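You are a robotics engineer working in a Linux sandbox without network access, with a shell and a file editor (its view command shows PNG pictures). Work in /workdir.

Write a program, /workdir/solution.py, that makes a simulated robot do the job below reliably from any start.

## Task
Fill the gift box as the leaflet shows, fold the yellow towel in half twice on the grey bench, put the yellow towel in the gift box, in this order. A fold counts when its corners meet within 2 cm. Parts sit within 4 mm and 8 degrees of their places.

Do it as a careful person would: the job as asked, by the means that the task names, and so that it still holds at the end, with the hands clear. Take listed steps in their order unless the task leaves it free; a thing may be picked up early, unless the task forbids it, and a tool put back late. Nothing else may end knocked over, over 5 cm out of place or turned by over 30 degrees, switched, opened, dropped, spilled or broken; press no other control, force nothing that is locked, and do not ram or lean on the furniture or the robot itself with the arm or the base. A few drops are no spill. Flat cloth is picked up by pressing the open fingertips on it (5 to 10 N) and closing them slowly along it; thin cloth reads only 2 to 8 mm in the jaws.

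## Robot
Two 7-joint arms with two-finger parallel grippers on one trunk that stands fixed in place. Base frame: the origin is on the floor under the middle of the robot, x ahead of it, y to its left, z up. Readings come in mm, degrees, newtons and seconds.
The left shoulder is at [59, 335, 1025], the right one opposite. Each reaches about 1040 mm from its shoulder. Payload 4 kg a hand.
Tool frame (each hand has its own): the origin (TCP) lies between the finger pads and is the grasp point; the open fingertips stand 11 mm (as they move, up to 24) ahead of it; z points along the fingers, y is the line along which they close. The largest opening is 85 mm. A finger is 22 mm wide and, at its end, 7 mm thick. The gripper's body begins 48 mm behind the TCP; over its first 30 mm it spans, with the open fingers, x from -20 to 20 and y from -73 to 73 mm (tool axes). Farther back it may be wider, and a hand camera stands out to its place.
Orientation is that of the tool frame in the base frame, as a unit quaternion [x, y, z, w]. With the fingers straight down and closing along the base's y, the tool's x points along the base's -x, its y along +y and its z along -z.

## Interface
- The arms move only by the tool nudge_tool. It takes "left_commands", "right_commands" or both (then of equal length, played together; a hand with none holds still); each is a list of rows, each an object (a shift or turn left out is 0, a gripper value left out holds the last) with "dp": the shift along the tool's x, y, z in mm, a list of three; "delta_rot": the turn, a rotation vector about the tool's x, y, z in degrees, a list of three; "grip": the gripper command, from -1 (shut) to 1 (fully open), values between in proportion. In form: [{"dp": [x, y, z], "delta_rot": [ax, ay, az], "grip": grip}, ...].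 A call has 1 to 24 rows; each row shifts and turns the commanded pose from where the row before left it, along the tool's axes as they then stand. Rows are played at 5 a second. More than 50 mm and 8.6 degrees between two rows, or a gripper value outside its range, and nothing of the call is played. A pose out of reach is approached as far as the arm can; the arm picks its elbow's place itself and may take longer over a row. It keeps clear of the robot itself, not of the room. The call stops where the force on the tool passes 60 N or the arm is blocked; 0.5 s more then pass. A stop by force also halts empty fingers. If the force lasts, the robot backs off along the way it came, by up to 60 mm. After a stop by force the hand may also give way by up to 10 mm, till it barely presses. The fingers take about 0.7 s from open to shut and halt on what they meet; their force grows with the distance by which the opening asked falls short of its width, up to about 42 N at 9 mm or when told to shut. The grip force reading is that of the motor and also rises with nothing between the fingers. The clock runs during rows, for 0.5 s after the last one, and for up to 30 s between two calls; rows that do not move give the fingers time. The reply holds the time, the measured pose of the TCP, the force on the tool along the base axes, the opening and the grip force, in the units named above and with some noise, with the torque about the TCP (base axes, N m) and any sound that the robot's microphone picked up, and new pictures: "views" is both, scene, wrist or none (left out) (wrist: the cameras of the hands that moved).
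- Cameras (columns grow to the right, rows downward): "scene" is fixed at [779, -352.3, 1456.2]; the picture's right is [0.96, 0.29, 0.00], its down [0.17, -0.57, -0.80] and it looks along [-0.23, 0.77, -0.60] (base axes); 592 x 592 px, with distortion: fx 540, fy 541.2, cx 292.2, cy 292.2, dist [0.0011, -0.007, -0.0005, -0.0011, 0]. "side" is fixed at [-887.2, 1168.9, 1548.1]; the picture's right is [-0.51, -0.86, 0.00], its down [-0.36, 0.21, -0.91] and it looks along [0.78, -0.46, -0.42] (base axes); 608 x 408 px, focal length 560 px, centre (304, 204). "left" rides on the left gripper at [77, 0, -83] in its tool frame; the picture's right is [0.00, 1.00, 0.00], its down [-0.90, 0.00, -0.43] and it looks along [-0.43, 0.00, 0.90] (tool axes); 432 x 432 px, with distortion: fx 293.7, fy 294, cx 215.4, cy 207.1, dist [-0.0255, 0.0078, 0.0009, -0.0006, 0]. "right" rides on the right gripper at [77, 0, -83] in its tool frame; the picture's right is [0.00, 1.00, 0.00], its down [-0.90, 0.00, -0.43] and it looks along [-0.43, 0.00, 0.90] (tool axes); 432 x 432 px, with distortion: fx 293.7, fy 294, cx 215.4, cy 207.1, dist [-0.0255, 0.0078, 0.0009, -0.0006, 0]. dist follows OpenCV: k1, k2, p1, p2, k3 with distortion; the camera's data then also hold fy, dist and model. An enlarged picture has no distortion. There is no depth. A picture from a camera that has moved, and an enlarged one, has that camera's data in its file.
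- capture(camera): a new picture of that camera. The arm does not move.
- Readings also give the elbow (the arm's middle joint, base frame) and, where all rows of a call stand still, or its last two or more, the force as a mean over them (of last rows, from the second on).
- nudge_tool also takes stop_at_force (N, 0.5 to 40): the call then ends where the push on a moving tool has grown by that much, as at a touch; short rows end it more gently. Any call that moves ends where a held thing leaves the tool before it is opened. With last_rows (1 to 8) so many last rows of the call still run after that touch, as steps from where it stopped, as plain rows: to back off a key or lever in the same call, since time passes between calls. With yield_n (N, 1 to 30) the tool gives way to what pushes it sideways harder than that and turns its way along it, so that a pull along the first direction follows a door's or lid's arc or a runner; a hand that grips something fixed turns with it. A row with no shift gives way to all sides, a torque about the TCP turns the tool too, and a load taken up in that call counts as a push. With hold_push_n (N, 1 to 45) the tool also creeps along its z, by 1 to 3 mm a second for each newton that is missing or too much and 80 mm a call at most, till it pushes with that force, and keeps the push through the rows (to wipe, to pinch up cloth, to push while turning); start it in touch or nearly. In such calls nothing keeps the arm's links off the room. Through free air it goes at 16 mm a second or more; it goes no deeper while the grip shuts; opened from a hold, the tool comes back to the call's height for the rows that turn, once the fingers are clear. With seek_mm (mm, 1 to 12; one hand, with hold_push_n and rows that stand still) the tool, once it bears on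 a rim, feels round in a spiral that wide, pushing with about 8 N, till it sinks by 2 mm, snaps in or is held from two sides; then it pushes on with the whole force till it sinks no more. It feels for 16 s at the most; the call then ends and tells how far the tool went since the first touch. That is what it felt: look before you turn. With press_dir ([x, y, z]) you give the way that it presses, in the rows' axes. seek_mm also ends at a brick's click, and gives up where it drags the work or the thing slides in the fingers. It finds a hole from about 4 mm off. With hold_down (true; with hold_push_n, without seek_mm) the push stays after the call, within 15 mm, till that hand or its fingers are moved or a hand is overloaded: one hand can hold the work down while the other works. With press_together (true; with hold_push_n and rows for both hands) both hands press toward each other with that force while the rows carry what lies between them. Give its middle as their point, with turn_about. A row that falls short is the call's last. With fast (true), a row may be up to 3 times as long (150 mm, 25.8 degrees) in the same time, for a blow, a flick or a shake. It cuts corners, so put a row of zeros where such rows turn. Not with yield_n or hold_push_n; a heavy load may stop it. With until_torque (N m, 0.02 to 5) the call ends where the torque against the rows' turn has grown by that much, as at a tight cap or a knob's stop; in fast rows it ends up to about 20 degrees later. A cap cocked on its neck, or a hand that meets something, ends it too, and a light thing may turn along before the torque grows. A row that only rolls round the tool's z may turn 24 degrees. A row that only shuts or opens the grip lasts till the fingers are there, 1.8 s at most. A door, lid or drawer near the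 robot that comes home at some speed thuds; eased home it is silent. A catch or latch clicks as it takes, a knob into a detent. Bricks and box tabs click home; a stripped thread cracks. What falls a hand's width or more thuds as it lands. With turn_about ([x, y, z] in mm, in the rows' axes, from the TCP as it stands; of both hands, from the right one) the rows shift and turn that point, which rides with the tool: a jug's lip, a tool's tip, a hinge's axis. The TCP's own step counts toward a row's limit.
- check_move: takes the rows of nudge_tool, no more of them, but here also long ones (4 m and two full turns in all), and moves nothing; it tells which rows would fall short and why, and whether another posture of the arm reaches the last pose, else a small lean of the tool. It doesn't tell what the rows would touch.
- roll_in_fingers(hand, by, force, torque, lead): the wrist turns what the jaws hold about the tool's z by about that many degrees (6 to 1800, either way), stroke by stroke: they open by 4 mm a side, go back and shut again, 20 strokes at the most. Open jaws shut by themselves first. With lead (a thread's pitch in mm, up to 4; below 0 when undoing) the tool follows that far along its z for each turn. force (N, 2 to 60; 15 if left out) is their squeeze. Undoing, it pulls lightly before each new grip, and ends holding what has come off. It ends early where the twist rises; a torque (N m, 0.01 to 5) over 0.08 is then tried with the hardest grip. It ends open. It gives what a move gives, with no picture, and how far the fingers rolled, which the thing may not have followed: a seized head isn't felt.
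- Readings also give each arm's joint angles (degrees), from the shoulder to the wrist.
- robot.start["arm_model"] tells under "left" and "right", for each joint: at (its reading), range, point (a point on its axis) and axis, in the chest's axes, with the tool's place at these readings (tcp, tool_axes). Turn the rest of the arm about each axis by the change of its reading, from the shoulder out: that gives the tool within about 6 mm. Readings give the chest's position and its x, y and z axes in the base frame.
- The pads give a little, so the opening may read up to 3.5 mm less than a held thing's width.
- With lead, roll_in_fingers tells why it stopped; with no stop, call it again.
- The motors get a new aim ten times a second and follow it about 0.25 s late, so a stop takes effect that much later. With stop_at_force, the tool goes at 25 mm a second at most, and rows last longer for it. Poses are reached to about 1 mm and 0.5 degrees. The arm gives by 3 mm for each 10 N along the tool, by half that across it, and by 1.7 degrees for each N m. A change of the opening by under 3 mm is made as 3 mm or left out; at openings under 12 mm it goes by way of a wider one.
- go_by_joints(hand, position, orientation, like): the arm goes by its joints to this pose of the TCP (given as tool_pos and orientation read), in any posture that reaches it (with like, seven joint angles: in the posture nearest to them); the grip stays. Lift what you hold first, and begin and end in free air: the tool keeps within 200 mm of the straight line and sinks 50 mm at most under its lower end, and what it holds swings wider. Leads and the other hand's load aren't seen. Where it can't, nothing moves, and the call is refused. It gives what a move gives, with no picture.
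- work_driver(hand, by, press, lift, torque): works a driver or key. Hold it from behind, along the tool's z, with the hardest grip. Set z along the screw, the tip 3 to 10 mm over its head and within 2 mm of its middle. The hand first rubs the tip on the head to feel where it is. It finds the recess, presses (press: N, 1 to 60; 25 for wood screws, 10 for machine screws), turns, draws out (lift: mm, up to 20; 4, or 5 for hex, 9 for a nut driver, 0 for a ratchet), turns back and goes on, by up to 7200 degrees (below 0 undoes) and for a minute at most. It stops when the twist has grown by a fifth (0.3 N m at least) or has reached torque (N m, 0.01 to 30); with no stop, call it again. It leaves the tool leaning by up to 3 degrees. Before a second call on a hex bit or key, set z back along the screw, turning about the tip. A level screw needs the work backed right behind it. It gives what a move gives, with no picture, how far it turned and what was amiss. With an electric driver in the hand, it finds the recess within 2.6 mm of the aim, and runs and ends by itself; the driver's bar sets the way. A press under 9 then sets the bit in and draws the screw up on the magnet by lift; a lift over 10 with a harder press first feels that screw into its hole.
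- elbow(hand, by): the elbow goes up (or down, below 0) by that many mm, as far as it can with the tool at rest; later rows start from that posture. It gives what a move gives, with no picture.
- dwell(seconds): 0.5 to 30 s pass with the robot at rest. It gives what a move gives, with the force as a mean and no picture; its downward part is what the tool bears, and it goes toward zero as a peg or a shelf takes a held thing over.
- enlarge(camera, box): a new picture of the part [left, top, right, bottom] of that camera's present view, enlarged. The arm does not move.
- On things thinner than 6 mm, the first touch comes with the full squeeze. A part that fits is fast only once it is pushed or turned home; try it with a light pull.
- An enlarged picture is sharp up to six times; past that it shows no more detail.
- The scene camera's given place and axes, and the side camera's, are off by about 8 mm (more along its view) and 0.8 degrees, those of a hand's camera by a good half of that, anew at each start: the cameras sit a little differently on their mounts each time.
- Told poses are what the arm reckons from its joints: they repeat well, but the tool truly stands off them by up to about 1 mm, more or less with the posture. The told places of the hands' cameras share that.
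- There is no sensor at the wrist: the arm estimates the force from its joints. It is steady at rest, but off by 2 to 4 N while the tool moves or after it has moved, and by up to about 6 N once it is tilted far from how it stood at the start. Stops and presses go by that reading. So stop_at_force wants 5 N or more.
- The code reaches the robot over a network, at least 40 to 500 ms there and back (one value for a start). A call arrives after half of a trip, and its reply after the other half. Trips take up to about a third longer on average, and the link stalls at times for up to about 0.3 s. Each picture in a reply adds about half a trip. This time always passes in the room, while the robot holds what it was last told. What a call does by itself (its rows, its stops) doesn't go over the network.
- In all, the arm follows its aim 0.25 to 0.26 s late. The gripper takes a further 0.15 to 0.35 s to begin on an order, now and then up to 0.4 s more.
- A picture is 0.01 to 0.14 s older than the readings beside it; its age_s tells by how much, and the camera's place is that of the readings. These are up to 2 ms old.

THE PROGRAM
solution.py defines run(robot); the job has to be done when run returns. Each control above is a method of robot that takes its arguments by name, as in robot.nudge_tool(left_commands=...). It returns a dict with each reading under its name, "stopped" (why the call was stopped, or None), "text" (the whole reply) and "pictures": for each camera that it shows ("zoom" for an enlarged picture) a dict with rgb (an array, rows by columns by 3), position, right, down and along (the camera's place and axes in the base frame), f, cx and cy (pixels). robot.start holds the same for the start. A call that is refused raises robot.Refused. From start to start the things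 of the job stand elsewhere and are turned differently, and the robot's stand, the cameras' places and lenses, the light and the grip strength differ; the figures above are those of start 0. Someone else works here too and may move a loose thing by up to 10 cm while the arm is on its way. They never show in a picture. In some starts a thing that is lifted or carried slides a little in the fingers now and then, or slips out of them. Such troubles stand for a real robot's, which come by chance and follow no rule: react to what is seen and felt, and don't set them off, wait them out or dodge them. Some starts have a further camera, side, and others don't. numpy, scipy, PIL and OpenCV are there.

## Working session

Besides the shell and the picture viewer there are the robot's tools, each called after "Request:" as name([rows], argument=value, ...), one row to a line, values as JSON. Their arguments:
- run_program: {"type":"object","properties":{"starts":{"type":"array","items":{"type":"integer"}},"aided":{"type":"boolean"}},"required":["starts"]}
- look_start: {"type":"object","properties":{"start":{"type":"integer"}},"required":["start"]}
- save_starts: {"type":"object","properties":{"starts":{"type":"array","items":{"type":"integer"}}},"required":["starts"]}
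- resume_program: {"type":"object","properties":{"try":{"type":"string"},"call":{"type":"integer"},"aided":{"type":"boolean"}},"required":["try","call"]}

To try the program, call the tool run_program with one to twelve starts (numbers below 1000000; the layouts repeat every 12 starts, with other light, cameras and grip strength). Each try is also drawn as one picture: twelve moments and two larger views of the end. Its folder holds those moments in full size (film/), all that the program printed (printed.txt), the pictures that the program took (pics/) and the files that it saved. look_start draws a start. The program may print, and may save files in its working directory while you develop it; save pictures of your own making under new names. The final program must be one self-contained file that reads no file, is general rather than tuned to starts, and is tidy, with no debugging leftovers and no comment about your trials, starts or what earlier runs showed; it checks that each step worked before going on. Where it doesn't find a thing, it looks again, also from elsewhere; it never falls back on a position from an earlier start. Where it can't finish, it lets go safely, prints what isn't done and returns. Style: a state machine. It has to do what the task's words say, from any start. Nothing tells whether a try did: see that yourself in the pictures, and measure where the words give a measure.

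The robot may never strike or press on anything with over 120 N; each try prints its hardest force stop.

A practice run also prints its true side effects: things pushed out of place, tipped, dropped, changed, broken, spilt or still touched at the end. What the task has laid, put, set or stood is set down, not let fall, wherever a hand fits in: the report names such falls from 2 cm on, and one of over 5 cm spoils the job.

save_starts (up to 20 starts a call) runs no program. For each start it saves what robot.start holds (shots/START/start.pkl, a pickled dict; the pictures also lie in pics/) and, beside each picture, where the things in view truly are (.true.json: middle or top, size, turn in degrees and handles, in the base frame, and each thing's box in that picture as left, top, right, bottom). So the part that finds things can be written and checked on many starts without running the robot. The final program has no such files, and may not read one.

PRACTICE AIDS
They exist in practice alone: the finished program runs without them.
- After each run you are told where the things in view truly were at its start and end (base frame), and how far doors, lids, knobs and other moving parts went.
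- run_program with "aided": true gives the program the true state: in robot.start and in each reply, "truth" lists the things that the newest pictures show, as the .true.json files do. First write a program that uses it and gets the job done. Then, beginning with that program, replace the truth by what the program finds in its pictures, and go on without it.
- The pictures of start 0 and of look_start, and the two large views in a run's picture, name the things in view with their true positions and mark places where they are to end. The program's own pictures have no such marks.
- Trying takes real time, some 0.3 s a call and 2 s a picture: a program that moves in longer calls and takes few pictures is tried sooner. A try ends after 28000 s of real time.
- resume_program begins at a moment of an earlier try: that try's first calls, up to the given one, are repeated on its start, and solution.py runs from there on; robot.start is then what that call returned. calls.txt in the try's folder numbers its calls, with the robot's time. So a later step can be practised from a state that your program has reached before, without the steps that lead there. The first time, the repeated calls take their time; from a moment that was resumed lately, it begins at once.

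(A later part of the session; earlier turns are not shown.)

View /workdir/v/m0.png

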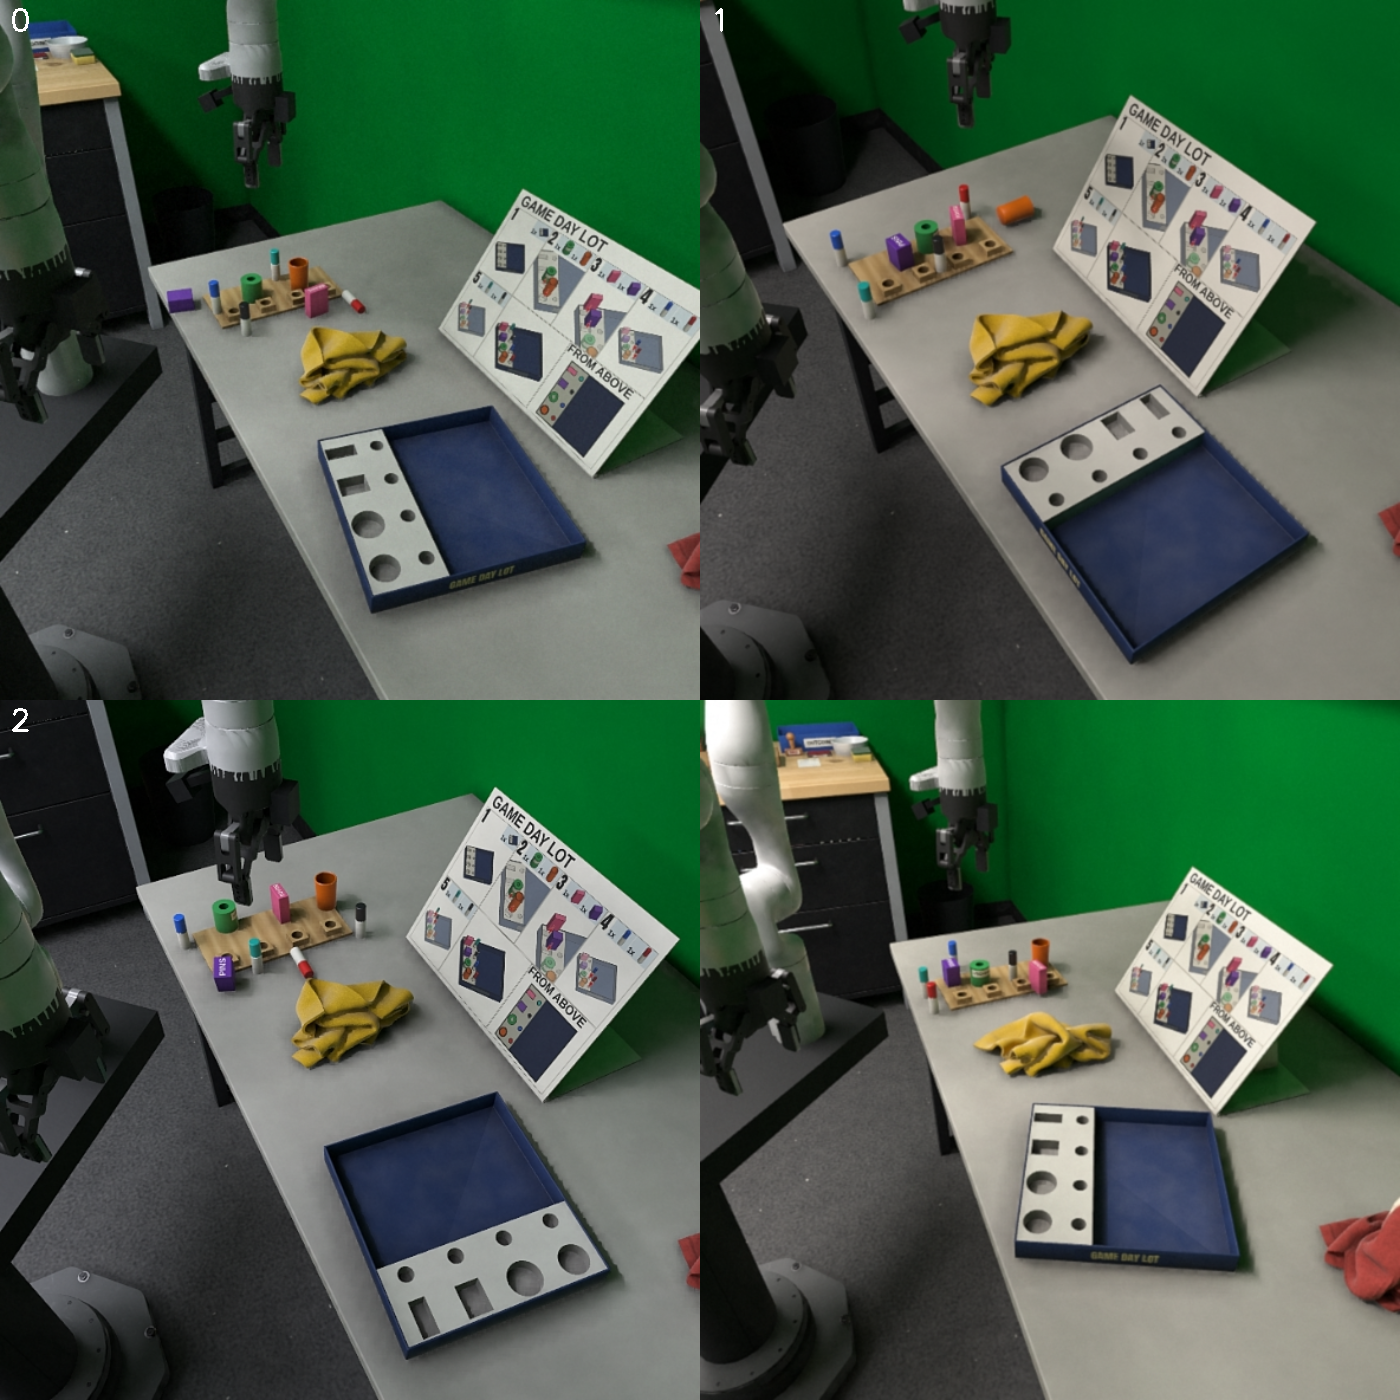

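View /workdir/v/m1.png

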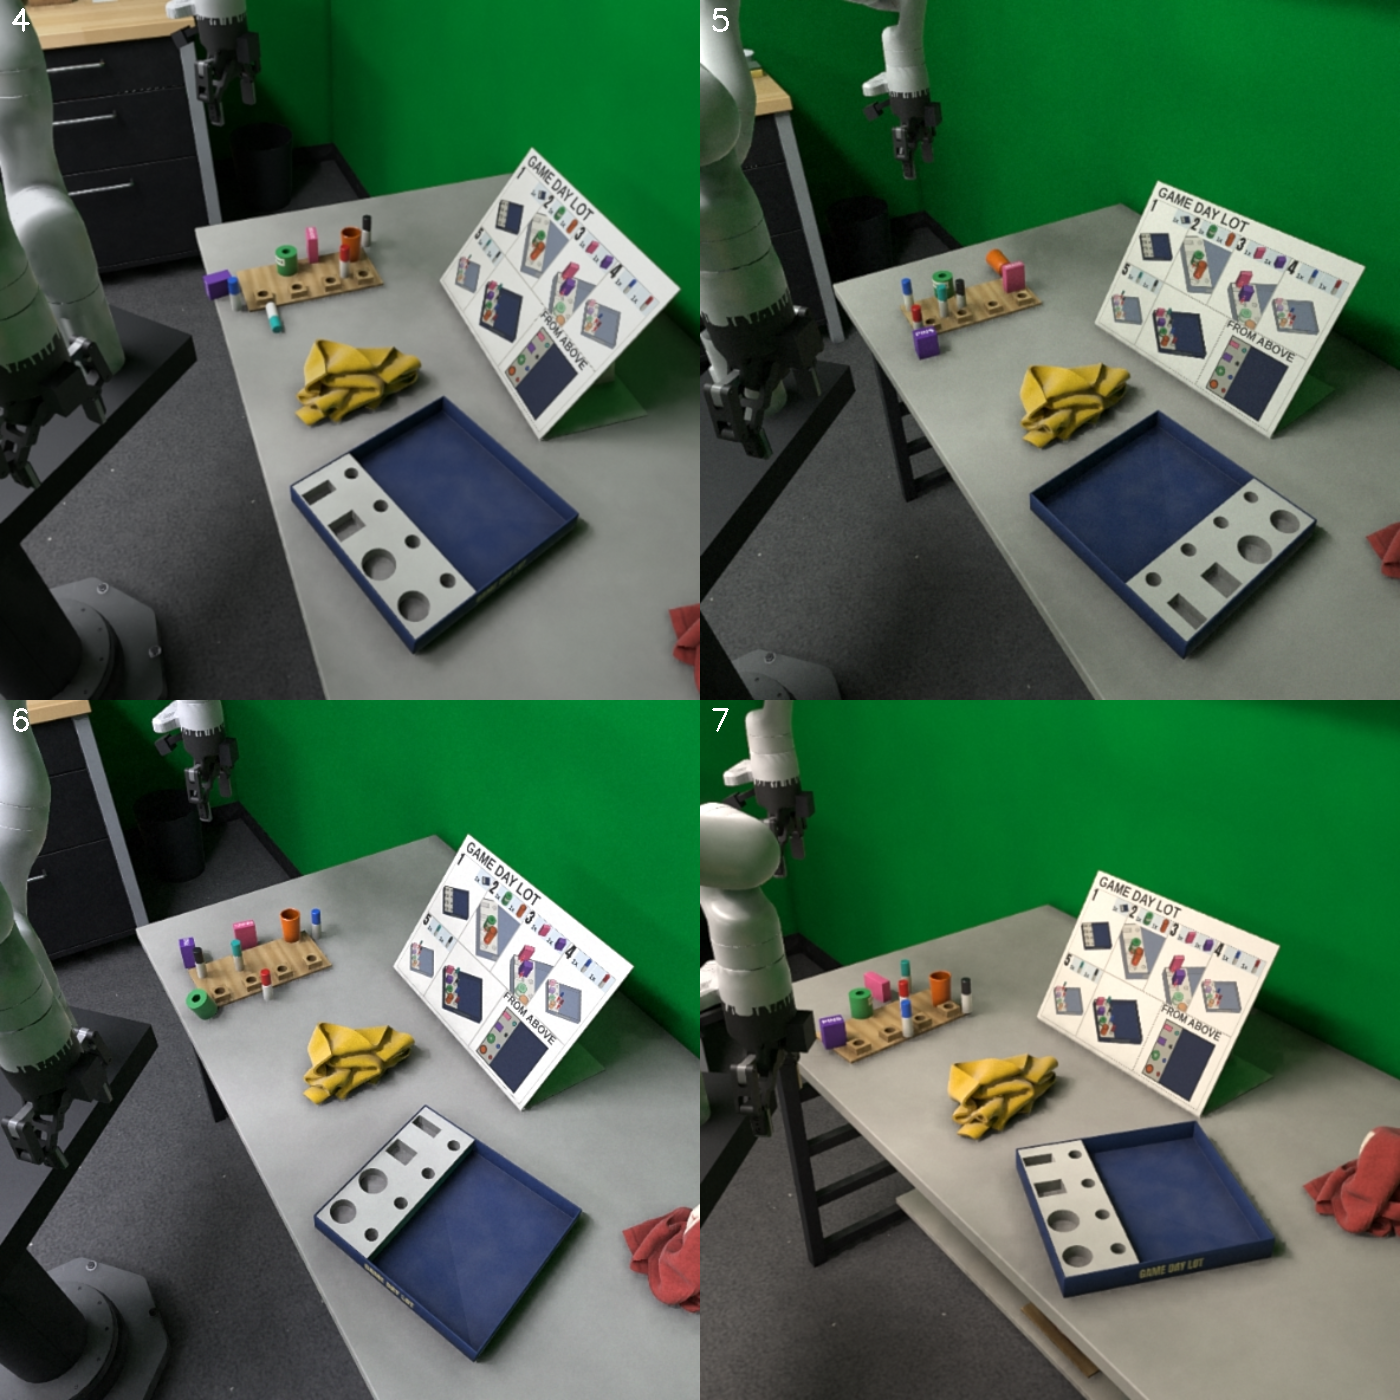

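View /workdir/v/m2.png

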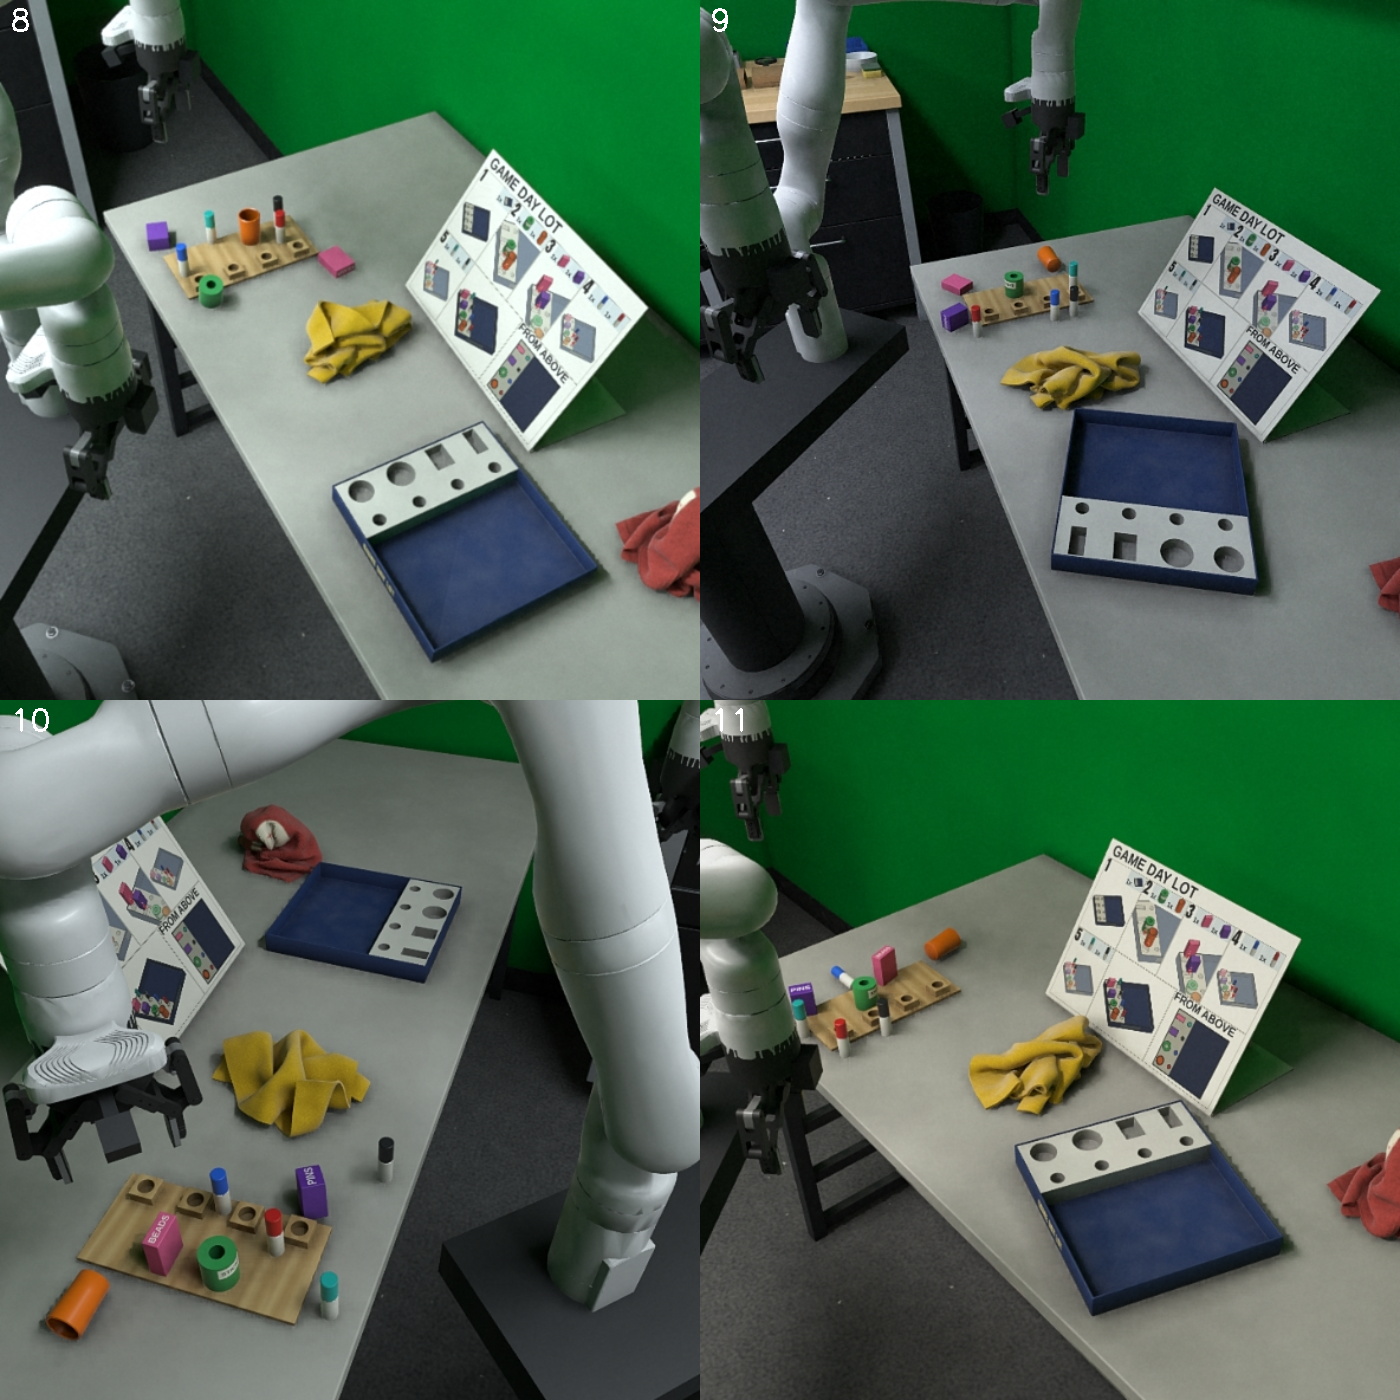

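```bash
cd /workdir; python3 -c "
import json,glob
for s in range(0,14):
    seen={}
    for c in ['scene','left','right','side']:
        try: d=json.load(open(f'shots/{s}/pics/000_{c}.true.json'))
        except: continue
        for t in d['things']:
            t.pop('box',None)
            seen.setdefault((t['name'],'top' in t),t)
    print('==',s)
    for t in seen.values():
        print('  ',' '.join(str(v).replace('.0','') for v in t.values()))
"; python3 -c "
import pkgutil; print([m.name for m in pkgutil.iter_modules() if 'site-packages' in str(m.module_finder)])"
```

```text
== 0
   gift box [738, 257, 758] [290, 270, 36] 33 0 [740, 776]
   orange souvenir cup [350, 728, 780] [42, 41, 62] -128 0 [749, 811]
   green sticker roll [271, 662, 772] [43, 43, 46] -164 0 [749, 795]
   purple pin box [140, 599, 755] [40, 30, 50] -57 90 [740, 770]
   pink bead box [412, 661, 770] [44, 20, 60] -128 0 [740, 800]
   red face paint stick [474, 711, 749] [19, 19, 70] 45 90 [736, 762]
   blue face paint stick [225, 592, 784] [19, 19, 70] 169 0 [749, 819]
   black face paint stick [307, 552, 775] [19, 19, 70] -155 0 [740, 810]
   teal face paint stick [289, 747, 784] [19, 19, 70] -62 0 [749, 819]
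   yellow towel [533, 498, 769] [[490, 398, 751], [619, 561, 750], [575, 604, 756], [445, 489, 768]] 819 [[469, 410, 744], [542, 488, 742], [575, 604, 756], [504, 439, 800]] 0.16
   grey bench [912, 361, 740] [1800, 780] -45
   gift box [779, 284, 744] [182, 260] 33
   keepsake board [308, 689, 751] [130, 270, 23] -45 0 [740, 763]
== 1
   gift box [783, 183, 758] [290, 270, 36] -46 0 [740, 776]
   orange souvenir cup [462, 789, 760] [42, 41, 62] -38 88 [734, 785]
   green sticker roll [330, 659, 772] [43, 43, 46] 119 0 [749, 795]
   purple pin box [298, 603, 774] [40, 30, 50] 140 0 [749, 799]
   pink bead box [378, 694, 779] [44, 20, 60] -62 0 [749, 809]
   red face paint stick [367, 776, 775] [19, 19, 70] -134 0 [740, 810]
   blue face paint stick [188, 590, 775] [19, 19, 70] 135 0 [740, 810]
   black face paint stick [373, 600, 784] [19, 19, 70] -135 0 [749, 819]
   teal face paint stick [290, 468, 775] [19, 19, 70] -145 0 [740, 810]
   yellow towel [572, 416, 771] [[523, 317, 750], [662, 473, 783], [631, 510, 743], [482, 417, 771]] 815 [[503, 330, 743], [582, 407, 743], [622, 511, 753], [535, 372, 808]] 0.17
   grey bench [948, 325, 740] [1800, 780] -45
   gift box [817, 148, 744] [182, 260] -46
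   keepsake board [343, 633, 751] [130, 270, 23] -45 0 [740, 763]
   leaflet [766, 615, 873] [420, 193, 265] -48 0 [740, 1005]
== 2
   gift box [726, 254, 758] [290, 270, 36] 129 0 [740, 776]
   orange souvenir cup [340, 811, 780] [42, 41, 62] -152 0 [749, 811]
   green sticker roll [185, 694, 772] [43, 43, 46] 125 0 [749, 795]
   purple pin box [248, 555, 769] [40, 30, 50] 113 16 [740, 799]
   pink bead box [271, 752, 779] [44, 20, 60] -45 0 [749, 809]
   red face paint stick [354, 644, 749] [19, 19, 70] 43 90 [738, 760]
   blue face paint stick [132, 625, 775] [19, 19, 70] -73 0 [740, 810]
   black face paint stick [427, 757, 775] [19, 19, 70] -8 0 [740, 810]
   teal face paint stick [285, 607, 775] [19, 19, 70] 165 0 [740, 810]
   yellow towel [484, 528, 771] [[438, 427, 751], [572, 588, 784], [539, 625, 743], [395, 526, 777]] 817 [[417, 439, 744], [492, 521, 742], [531, 625, 753], [457, 489, 812]] 0.17
   grey bench [877, 396, 740] [1800, 780] -45
   gift box [695, 292, 744] [182, 260] 129
== 3
   gift box [767, 231, 758] [290, 270, 36] 21 0 [740, 776]
   orange souvenir cup [382, 762, 780] [42, 41, 62] 92 0 [749, 811]
   green sticker roll [293, 640, 772] [43, 43, 46] 46 0 [749, 795]
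   purple pin box [236, 613, 774] [40, 30, 50] -42 0 [749, 799]
   pink bead box [419, 670, 779] [44, 20, 60] -33 0 [749, 809]
   red face paint stick [259, 506, 775] [19, 19, 70] -33 0 [740, 810]
   blue face paint stick [201, 679, 775] [19, 19, 70] 160 0 [740, 810]
   black face paint stick [353, 682, 784] [19, 19, 70] 58 0 [749, 819]
   teal face paint stick [209, 550, 775] [19, 19, 70] -56 0 [740, 810]
   yellow towel [539, 490, 762] [[392, 437, 743], [494, 384, 748], [642, 517, 751], [599, 587, 743]] 808 [[467, 407, 743], [553, 472, 743], [599, 587, 743], [392, 437, 743]] 0.29
   grey bench [912, 361, 740] [1800, 780] -45
   gift box [813, 248, 744] [182, 260] 21
   keepsake board [330, 666, 751] [130, 270, 23] -42 0 [740, 763]
== 4
   gift box [690, 309, 758] [290, 270, 36] 63 0 [740, 776]
   orange souvenir cup [318, 799, 780] [42, 41, 62] -45 0 [749, 811]
   green sticker roll [223, 704, 772] [43, 43, 46] -45 0 [749, 795]
   purple pin box [136, 590, 760] [40, 30, 50] 75 90 [740, 780]
   pink bead box [247, 764, 779] [44, 20, 60] -54 0 [749, 809]
   red face paint stick [335, 738, 784] [19, 19, 70] 172 0 [749, 819]
   blue face paint stick [193, 564, 775] [19, 19, 70] -151 0 [740, 810]
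   black face paint stick [321, 867, 775] [19, 19, 70] 73 0 [740, 810]
   teal face paint stick [276, 564, 749] [19, 19, 70] -138 90 [736, 762]
   yellow towel [493, 473, 771] [[449, 371, 750], [579, 537, 782], [548, 569, 743], [404, 468, 775]] 817 [[428, 383, 743], [502, 464, 743], [536, 571, 750], [463, 427, 811]] 0.17
   grey bench [877, 396, 740] [1800, 780] -45
   gift box [712, 352, 744] [182, 260] 63
   keepsake board [272, 704, 751] [130, 270, 23] -45 0 [740, 763]
== 5
   gift box [774, 241, 758] [290, 270, 36] 144 0 [740, 776]
   orange souvenir cup [335, 862, 760] [42, 41, 62] 52 88 [734, 785]
   green sticker roll [252, 726, 772] [43, 43, 46] -12 0 [749, 795]
   purple pin box [291, 532, 765] [40, 30, 50] 38 0 [740, 790]
   pink bead box [393, 779, 779] [44, 20, 60] 42 0 [749, 809]
   red face paint stick [262, 569, 784] [19, 19, 70] 147 0 [749, 819]
   blue face paint stick [204, 655, 784] [19, 19, 70] -140 0 [749, 819]
   black face paint stick [310, 677, 784] [19, 19, 70] -172 0 [749, 819]
   teal face paint stick [282, 649, 784] [19, 19, 70] 12 0 [749, 819]
   yellow towel [596, 437, 770] [[552, 337, 751], [681, 500, 782], [640, 538, 753], [508, 432, 777]] 818 [[531, 349, 744], [603, 428, 742], [640, 538, 753], [564, 382, 802]] 0.17
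   grey bench [912, 361, 740] [1800, 780] -45
   gift box [735, 270, 744] [182, 260] 144
   keepsake board [320, 703, 751] [130, 270, 23] -49 0 [740, 763]
== 6
   gift box [789, 216, 758] [290, 270, 36] -25 0 [740, 776]
   orange souvenir cup [339, 776, 780] [42, 41, 62] -46 0 [749, 811]
   green sticker roll [250, 517, 769] [43, 43, 46] -98 21 [737, 800]
   purple pin box [160, 648, 769] [40, 30, 50] 123 14 [740, 798]
   pink bead box [252, 732, 770] [44, 20, 60] -144 0 [740, 800]
   red face paint stick [354, 596, 775] [19, 19, 70] -43 0 [740, 810]
   blue face paint stick [387, 803, 775] [19, 19, 70] 23 0 [740, 810]
   black face paint stick [206, 610, 784] [19, 19, 70] 1 0 [749, 819]
   teal face paint stick [270, 652, 784] [19, 19, 70] 172 0 [749, 819]
   yellow towel [574, 469, 771] [[522, 372, 750], [666, 522, 783], [636, 561, 743], [486, 472, 778]] 816 [[502, 385, 743], [583, 461, 742], [628, 563, 753], [544, 427, 815]] 0.17
   grey bench [912, 361, 740] [1800, 780] -45
   gift box [833, 195, 744] [182, 260] -25
   keepsake board [308, 668, 751] [130, 270, 23] -45 0 [740, 763]
== 7
   gift box [801, 200, 758] [290, 270, 36] 21 0 [740, 776]
   orange souvenir cup [403, 741, 780] [42, 41, 62] 19 0 [749, 811]
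   green sticker roll [260, 683, 772] [43, 43, 46] 124 0 [749, 795]
   purple pin box [241, 570, 774] [40, 30, 50] 32 0 [749, 799]
   pink bead box [266, 771, 762] [44, 20, 60] -60 90 [740, 784]
   red face paint stick [342, 694, 784] [19, 19, 70] 150 0 [749, 819]
   blue face paint stick [366, 618, 784] [19, 19, 70] 99 0 [749, 819]
   black face paint stick [458, 719, 784] [19, 19, 70] 56 0 [749, 819]
   teal face paint stick [319, 797, 775] [19, 19, 70] 48 0 [740, 810]
   yellow towel [573, 432, 770] [[536, 327, 750], [656, 501, 781], [613, 537, 754], [484, 422, 771]] 816 [[514, 338, 743], [583, 424, 742], [613, 537, 754], [545, 387, 810]] 0.17
   grey bench [912, 361, 740] [1800, 780] -45
   gift box [846, 217, 744] [182, 260] 21
   keepsake board [326, 662, 751] [130, 270, 23] -41 0 [740, 763]
== 8
   gift box [751, 259, 758] [290, 270, 36] -46 0 [740, 776]
   orange souvenir cup [234, 788, 780] [42, 41, 62] 53 0 [749, 811]
   green sticker roll [223, 612, 767] [43, 43, 46] -132 14 [739, 795]
   purple pin box [62, 738, 755] [40, 30, 50] 28 90 [740, 770]
   pink bead box [412, 775, 750] [44, 20, 60] -128 90 [740, 760]
   red face paint stick [292, 803, 784] [19, 19, 70] -46 0 [749, 819]
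   blue face paint stick [151, 659, 784] [19, 19, 70] -165 0 [749, 819]
   black face paint stick [273, 844, 784] [19, 19, 70] 166 0 [749, 819]
   teal face paint stick [165, 761, 784] [19, 19, 70] 3 0 [749, 819]
   yellow towel [505, 584, 770] [[418, 572, 770], [465, 482, 751], [588, 649, 748], [542, 687, 759]] 819 [[443, 493, 743], [511, 575, 742], [542, 687, 759], [481, 528, 803]] 0.17
   grey bench [841, 431, 740] [1800, 780] -45
   gift box [785, 223, 744] [182, 260] -46
   keepsake board [232, 744, 751] [130, 270, 23] -45 0 [740, 763]
== 9
   gift box [772, 237, 758] [290, 270, 36] 106 0 [740, 776]
   orange souvenir cup [342, 820, 760] [42, 41, 62] 36 88 [734, 786]
   green sticker roll [325, 662, 772] [43, 43, 46] -30 0 [749, 795]
   purple pin box [260, 511, 760] [40, 30, 50] 68 90 [740, 780]
   pink bead box [186, 641, 750] [44, 20, 60] 77 90 [740, 760]
   red face paint stick [322, 498, 775] [19, 19, 70] -33 0 [740, 810]
   blue face paint stick [445, 617, 775] [19, 19, 70] -22 0 [740, 810]
   black face paint stick [476, 648, 775] [19, 19, 70] 98 0 [740, 810]
   teal face paint stick [441, 729, 784] [19, 19, 70] 140 0 [749, 819]
   yellow towel [574, 446, 762] [[436, 414, 745], [534, 341, 748], [675, 482, 750], [626, 549, 743]] 806 [[506, 364, 743], [589, 430, 743], [626, 549, 743], [438, 376, 743]] 0.28
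   grey bench [948, 325, 740] [1800, 780] -45
   gift box [758, 284, 744] [182, 260] 106
   keepsake board [359, 660, 751] [130, 270, 23] -45 0 [740, 763]
   leaflet [823, 632, 873] [420, 193, 265] -43 0 [740, 1005]
== 10
   gift box [808, 240, 758] [290, 270, 36] 45 0 [740, 776]
   orange souvenir cup [256, 867, 760] [42, 41, 62] 40 88 [733, 787]
   green sticker roll [230, 715, 772] [43, 43, 46] -43 0 [749, 795]
   purple pin box [277, 582, 769] [40, 30, 50] -12 15 [740, 798]
   pink bead box [276, 765, 779] [44, 20, 60] -43 0 [749, 809]
   red face paint stick [233, 647, 784] [19, 19, 70] 26 0 [749, 819]
   blue face paint stick [314, 684, 784] [19, 19, 70] 42 0 [749, 819]
   black face paint stick [279, 480, 775] [19, 19, 70] 17 0 [740, 810]
   teal face paint stick [139, 621, 775] [19, 19, 70] 68 0 [740, 810]
   yellow towel [487, 526, 766] [[434, 425, 749], [590, 552, 753], [544, 625, 743], [388, 567, 752]] 815 [[408, 451, 743], [499, 510, 743], [544, 625, 743], [431, 536, 803]] 0.23
   grey bench [877, 396, 740] [1800, 780] -45
   gift box [843, 275, 744] [182, 260] 45
   keepsake board [279, 717, 751] [130, 270, 23] -43 0 [740, 763]
== 11
   gift box [779, 220, 758] [290, 270, 36] -64 0 [740, 776]
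   orange souvenir cup [392, 849, 760] [42, 41, 62] -36 88 [731, 789]
   green sticker roll [289, 659, 772] [43, 43, 46] 95 0 [749, 795]
   purple pin box [184, 628, 774] [40, 30, 50] 23 0 [749, 799]
   pink bead box [306, 739, 779] [44, 20, 60] 66 0 [749, 809]
   red face paint stick [282, 524, 775] [19, 19, 70] 168 0 [740, 810]
   blue face paint stick [227, 738, 749] [19, 19, 70] -135 90 [736, 762]
   black face paint stick [339, 587, 775] [19, 19, 70] 5 0 [740, 810]
   teal face paint stick [198, 572, 775] [19, 19, 70] -67 0 [740, 810]
   yellow towel [626, 504, 764] [[608, 393, 750], [711, 566, 753], [635, 616, 743], [499, 482, 751]] 807 [[586, 402, 743], [643, 500, 743], [635, 616, 743], [537, 401, 743]] 0.26
   grey bench [912, 361, 740] [1800, 780] -45
   gift box [801, 176, 744] [182, 260] -64
   keepsake board [308, 668, 751] [130, 270, 23] -45 0 [740, 763]
== 12
   gift box [738, 257, 758] [290, 270, 36] 33 0 [740, 776]
   orange souvenir cup [350, 728, 780] [42, 41, 62] -128 0 [749, 811]
   green sticker roll [271, 662, 772] [43, 43, 46] -164 0 [749, 795]
   purple pin box [140, 599, 755] [40, 30, 50] -57 90 [740, 770]
   pink bead box [412, 661, 770] [44, 20, 60] -128 0 [740, 800]
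   red face paint stick [474, 711, 749] [19, 19, 70] 45 90 [736, 762]
   blue face paint stick [225, 592, 784] [19, 19, 70] 169 0 [749, 819]
   black face paint stick [307, 552, 775] [19, 19, 70] -155 0 [740, 810]
   teal face paint stick [289, 747, 784] [19, 19, 70] -62 0 [749, 819]
   yellow towel [533, 498, 769] [[490, 398, 751], [619, 561, 750], [575, 604, 756], [445, 489, 768]] 819 [[469, 410, 744], [542, 488, 742], [575, 604, 756], [504, 439, 800]] 0.16
   grey bench [912, 361, 740] [1800, 780] -45
   gift box [779, 284, 744] [182, 260] 33
   keepsake board [308, 689, 751] [130, 270, 23] -45 0 [740, 763]
== 13
   gift box [783, 183, 758] [290, 270, 36] -46 0 [740, 776]
   orange souvenir cup [462, 789, 760] [42, 41, 62] -38 88 [734, 785]
   green sticker roll [330, 659, 772] [43, 43, 46] 119 0 [749, 795]
   purple pin box [298, 603, 774] [40, 30, 50] 140 0 [749, 799]
   pink bead box [378, 694, 779] [44, 20, 60] -62 0 [749, 809]
   red face paint stick [367, 776, 775] [19, 19, 70] -134 0 [740, 810]
   blue face paint stick [188, 590, 775] [19, 19, 70] 135 0 [740, 810]
   black face paint stick [373, 600, 784] [19, 19, 70] -135 0 [749, 819]
   teal face paint stick [290, 468, 775] [19, 19, 70] -145 0 [740, 810]
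   yellow towel [572, 416, 771] [[523, 317, 750], [662, 473, 783], [631, 510, 743], [482, 417, 771]] 815 [[503, 330, 743], [582, 407, 743], [622, 511, 753], [535, 372, 808]] 0.17
   grey bench [948, 325, 740] [1800, 780] -45
   gift box [817, 148, 744] [182, 260] -46
   keepsake board [343, 633, 751] [130, 270, 23] -45 0 [740, 763]
   leaflet [766, 615, 873] [420, 193, 265] -48 0 [740, 1005]
['OpenGL', 'PIL', 'absl', 'etils', 'fsspec', 'glfw', 'importlib_resources', 'mujoco', 'numpy', 'scipy', 'typing_extensions', 'zipp']
```

```bash
cd /workdir; cat > solution.py <<'EOF'
import numpy as np, time
def run(robot):
    print([a for a in dir(robot) if not a.startswith('_')])
    for box in ([370,150,592,410],[430,150,530,250],[490,190,592,292],[370,210,480,320],[440,290,550,400],[135,195,315,300],[240,255,360,355],[260,330,510,530]):
        r=robot.enlarge(camera='scene',box=box)
        z=r['pictures']['zoom']
        print({k:(v if k!='rgb' else v.shape) for k,v in z.items()})
        print(r['text'])
    print(r.keys())
    print(r.get('truth'))
    r=robot.check_move(left_commands=[{'dp':[-300,0,0]},{'dp':[-300,0,0]},{'dp':[-300,0,0]}])
    print(r)
EOF
```

```text
(no output)
```

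Request:
run_program(starts=[0], aided=true)

```text
start 0: the program ran to its end; ended at 1 s after 9 calls; force stops 0; side effects: none; picture: runs/002_start0/film.png
truly, at the start (base frame, mm): gift box middle [738.0, 257.0, 758.0], turned 33.0 degrees; orange souvenir cup middle [350.0, 728.0, 780.0], turned -128.0 degrees; green sticker roll middle [271.0, 662.0, 772.0], turned -164.0 degrees; purple pin box middle [140.0, 599.0, 755.0], turned -57.0 degrees; pink bead box middle [412.0, 661.0, 770.0], turned -128.0 degrees; red face paint stick middle [474.0, 711.0, 749.0], turned 45.0 degrees; blue face paint stick middle [225.0, 592.0, 784.0], turned 169.0 degrees; black face paint stick middle [307.0, 552.0, 775.0], turned -155.0 degrees; teal face paint stick middle [289.0, 747.0, 784.0], turned -62.0 degrees; yellow towel middle [533.0, 498.0, 769.0], its own corners [[469.0, 410.0, 744.0], [542.0, 488.0, 742.0], [575.0, 604.0, 756.0], [504.0, 439.0, 800.0]], 16% lying open; grey bench top [912.0, 361.0, 740.0], turned -45.0 degrees; gift box top [779.0, 284.0, 744.0], turned 33.0 degrees; keepsake board middle [308.0, 689.0, 751.0], turned -45.0 degrees
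truly, at the end (base frame, mm): gift box middle [738.0, 257.0, 758.0], turned 33.0 degrees; orange souvenir cup middle [350.0, 728.0, 780.0], turned -128.0 degrees; green sticker roll middle [271.0, 662.0, 772.0], turned -164.0 degrees; purple pin box middle [140.0, 599.0, 755.0], turned -57.0 degrees; pink bead box middle [412.0, 661.0, 770.0], turned -128.0 degrees; red face paint stick middle [474.0, 711.0, 749.0], turned 45.0 degrees; blue face paint stick middle [225.0, 592.0, 784.0], turned 169.0 degrees; black face paint stick middle [307.0, 552.0, 775.0], turned -155.0 degrees; teal face paint stick middle [289.0, 747.0, 784.0], turned -62.0 degrees; yellow towel middle [533.0, 498.0, 769.0], its own corners [[469.0, 410.0, 744.0], [542.0, 488.0, 742.0], [575.0, 604.0, 756.0], [504.0, 439.0, 800.0]], 16% lying open; grey bench top [912.0, 361.0, 740.0], turned -45.0 degrees; gift box top [779.0, 284.0, 744.0], turned 33.0 degrees; keepsake board middle [308.0, 689.0, 751.0], turned -45.0 degrees
entre': [308.0, 689.0, 751.0], 'size': [130.0, 270.0, 23.0], 'yaw': -45.0, 'tilt': 0, 'foot_top_z': [740.0, 763.0]}]
{'stopped': None, 'text': 'left hand would fall short: row 1, 2, 3 (row 1: joint 4, 6 at its end (1 is at the shoulder); short by 8.0 mm and 0.0 degrees; no clear posture reaches the last pose from here)', 'left hand would fall short': 'row 1, 2, 3 (row 1: joint 4, 6 at its end (1 is at the shoulder); short by 8.0 mm and 0.0 degrees; no clear posture reaches the last pose from here)', 'truth': [{'name': 'gift box', 'centre': [738.0, 257.0, 758.0], 'size': [290.0, 270.0, 36.0], 'yaw': 33.0, 'tilt': 0, 'foot_top_z': [740.0, 776.0]}, {'name': 'orange souvenir cup', 'centre': [350.0, 728.0, 780.0], 'size': [42.0, 41.0, 62.0], 'yaw': -128.0, 'tilt': 0, 'foot_top_z':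 [749.0, 811.0]}, {'name': 'green sticker roll', 'centre': [271.0, 662.0, 772.0], 'size': [43.0, 43.0, 46.0], 'yaw': -164.0, 'tilt': 0, 'foot_top_z': [749.0, 795.0]}, {'name': 'purple pin box', 'centre': [140.0, 599.0, 755.0], 'size': [40.0, 30.0, 50.0], 'yaw': -57.0, 'tilt': 90, 'foot_top_z': [740.0, 770.0]}, {'name': 'pink bead box', 'centre': [412.0, 661.0, 770.0], 'size': [44.0, 20.0, 60.0], 'yaw': -128.0, 'tilt': 0, 'foot_top_z': [740.0, 800.0]}, {'name': 'red face paint stick', 'centre': [474.0, 711.0, 749.0], 'size': [19.0, 19.0, 70.0], 'yaw': 45.0, 'tilt': 90, 'foot_top_z': [736.0, 762.0]}, {'name': 'blue face paint stick', 'centre': [225.0, 592.0, 784.0], 'size': [19.0, 19.0, 70.0], 'yaw': 169.0, 'tilt': 0, 'foot_top_z': [749.0, 819.0]}, {'name': 'black face paint stick', 'centre': [307.0, 552.0, 775.0], 'size': [19.0, 19.0, 70.0], 'yaw': -155.0, 'tilt': 0, 'foot_top_z': [740.0, 810.0]}, {'name': 'teal face paint stick', 'centre': [289.0, 747.0, 784.0], 'size': [19.0, 19.0, 70.0], 'yaw': -62.0, 'tilt': 0, 'foot_top_z': [749.0, 819.0]}, {'name': 'yellow towel', 'centre': [533.0, 498.0, 769.0], 'corners': [[490.0, 398.0, 751.0], [619.0, 561.0, 750.0], [575.0, 604.0, 756.0], [445.0, 489.0, 768.0]], 'top_z': 819.0, 'own_corners': [[469.0, 410.0, 744.0], [542.0, 488.0, 742.0], [575.0, 604.0, 756.0], [504.0, 439.0, 800.0]], 'lies_open': 0.16}, {'name': 'grey bench', 'top': [912.0, 361.0, 740.0], 'size': [1800.0, 780.0], 'yaw': -45.0}, {'name': 'gift box', 'top': [779.0, 284.0, 744.0], 'size': [182.0, 260.0], 'yaw': 33.0}, {'name': 'keepsake board', 'centre': [308.0, 689.0, 751.0], 'size': [130.0, 270.0, 23.0], 'yaw': -45.0, 'tilt': 0, 'foot_top_z': [740.0, 763.0]}], 'pictures': {}}
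```

```bash
cd /workdir; ls -R runs/002_start0; head -c 2500 runs/002_start0/printed.txt; cat runs/002_start0/calls.txt; python3 -c "
import cv2,glob,numpy as np
fs=sorted(glob.glob('runs/002_start0/pics/*zoom*.png'))
ims=[cv2.resize(cv2.imread(f),(600,600)) for f in fs]
cv2.imwrite('v/a.png',np.vstack([np.hstack(ims[1:3]),np.hstack(ims[3:5])]))
cv2.imwrite('v/b.png',np.vstack([np.hstack([ims[0],cv2.resize(cv2.imread(fs[5]),(600,600))]),np.hstack(ims[6:8])]))
"
```

```text
runs/002_start0:
calls.txt
film
film.png
pics
printed.txt
solution.py

runs/002_start0/film:
00_0s.png
01_0s.png
02_0s.png
03_0s.png
04_0s.png
05_0s.png
06_1s.png
07_1s.png
08_1s.png
09_1s.png
10_1s.png
11_1s.png

runs/002_start0/pics:
000_left.json
000_left.png
000_right.json
000_right.png
000_scene.json
000_scene.png
000_side.json
000_side.png
001_zoom.json
001_zoom.png
002_zoom.json
002_zoom.png
003_zoom.json
003_zoom.png
004_zoom.json
004_zoom.png
005_zoom.json
005_zoom.png
006_zoom.json
006_zoom.png
007_zoom.json
007_zoom.png
008_zoom.json
008_zoom.png
['Refused', 'start']
{'position': array([ 779. , -352.3, 1456.2]), 'right': array([0.957, 0.29 , 0.   ]), 'down': array([ 0.1739, -0.5738, -0.8003]), 'along': array([-0.2321,  0.7659, -0.5996]), 'f': 1230.2, 'cx': -97.1, 'cy': 323.4, 'age_s': 0.073, 'rgb': (592, 592, 3)}
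2.28 times; it has an f, cx and cy of its own
{'position': array([ 779. , -352.3, 1456.2]), 'right': array([0.957, 0.29 , 0.   ]), 'down': array([ 0.1739, -0.5738, -0.8003]), 'along': array([-0.2321,  0.7659, -0.5996]), 'f': 3188.4, 'cx': -814.3, 'cy': 839.2, 'age_s': 0.096, 'rgb': (592, 592, 3)}
5.90 times; it has an f, cx and cy of its own
{'position': array([ 779. , -352.3, 1456.2]), 'right': array([0.957, 0.29 , 0.   ]), 'down': array([ 0.1739, -0.5738, -0.8003]), 'along': array([-0.2321,  0.7659, -0.5996]), 'f': 3121.9, 'cx': -1145.2, 'cy': 591.2, 'age_s': 0.053, 'rgb': (592, 592, 3)}
5.78 times; it has an f, cx and cy of its own
{'position': array([ 779. , -352.3, 1456.2]), 'right': array([0.957, 0.29 , 0.   ]), 'down': array([ 0.1739, -0.5738, -0.8003]), 'along': array([-0.2321,  0.7659, -0.5996]), 'f': 2900.8, 'cx': -418.2, 'cy': 441.6, 'age_s': 0.077, 'rgb': (592, 592, 3)}
5.37 times; it has an f, cx and cy of its own
{'position': array([ 779. , -352.3, 1456.2]), 'right': array([0.957, 0.29 , 0.   ]), 'down': array([ 0.1739, -0.5738, -0.8003]), 'along': array([-0.2321,  0.7659, -0.5996]), 'f': 2894.3, 'cx': -792.9, 'cy': 12.7, 'age_s': 0.034, 'rgb': (592, 592, 3)}
5.36 times; it has an f, cx and cy of its own
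{'position': array([ 779. , -352.3, 1456.2]), 'right': array([0.957, 0.29 , 0.   ]), 'down': array([ 0.1739, -0.5738, -0.8003]), 'along': array([-0.2321,  0.7659, -0.5996]), 'f': 1777.0, 'cx': 516.7, 'cy': 442.6, 'age_s': 0.057, 'rgb': (592, 592, 3)}
3.29 times; it has an f, cx and cy of its own
{'position': array([ 779. , -352.3, 1456.2]), 'right': array([0.957, 0.29 , 0.   ]), 'down': array([ 0.1739, -0.5738, -0.8003]), 'along': array([-0.2321,  0.7659, -0.5996]), 'f': 2662.5, 'cx': 257.2, 'cy': 232.9, 'age_s': 0.091, 'rgb': (592, 592, 3)}
4.93 times; it has an f, cx and cy of its own
{'position': array([ 779. , -352.3, 1456.2]), 'right': array([0.957, 0.29 , 0.   ]), 'down': array([ 0.1739, -0.5738, -0.8003]), 'along': array([-0.2321,  0.7659, -0.5996]), 'f': 1275.4, 'cx': 76.0, 'cy': -29.5, 'age_s': 0.038, 'rgb': (592, 592, 3)}
2.36 times; it has an f, cx and cy of its own
dict_keys(['stopped', 'text', '2.36 times; it has an f, cx and cy of its own', 'truth', 'pictures'])1 0.1 s enlarge
2 0.2 s enlarge
3 0.3 s enlarge
4 0.4 s enlarge
5 0.5 s enlarge
6 0.6 s enlarge
7 0.7 s enlarge
8 0.7 s enlarge
9 0.8 s check_move
```

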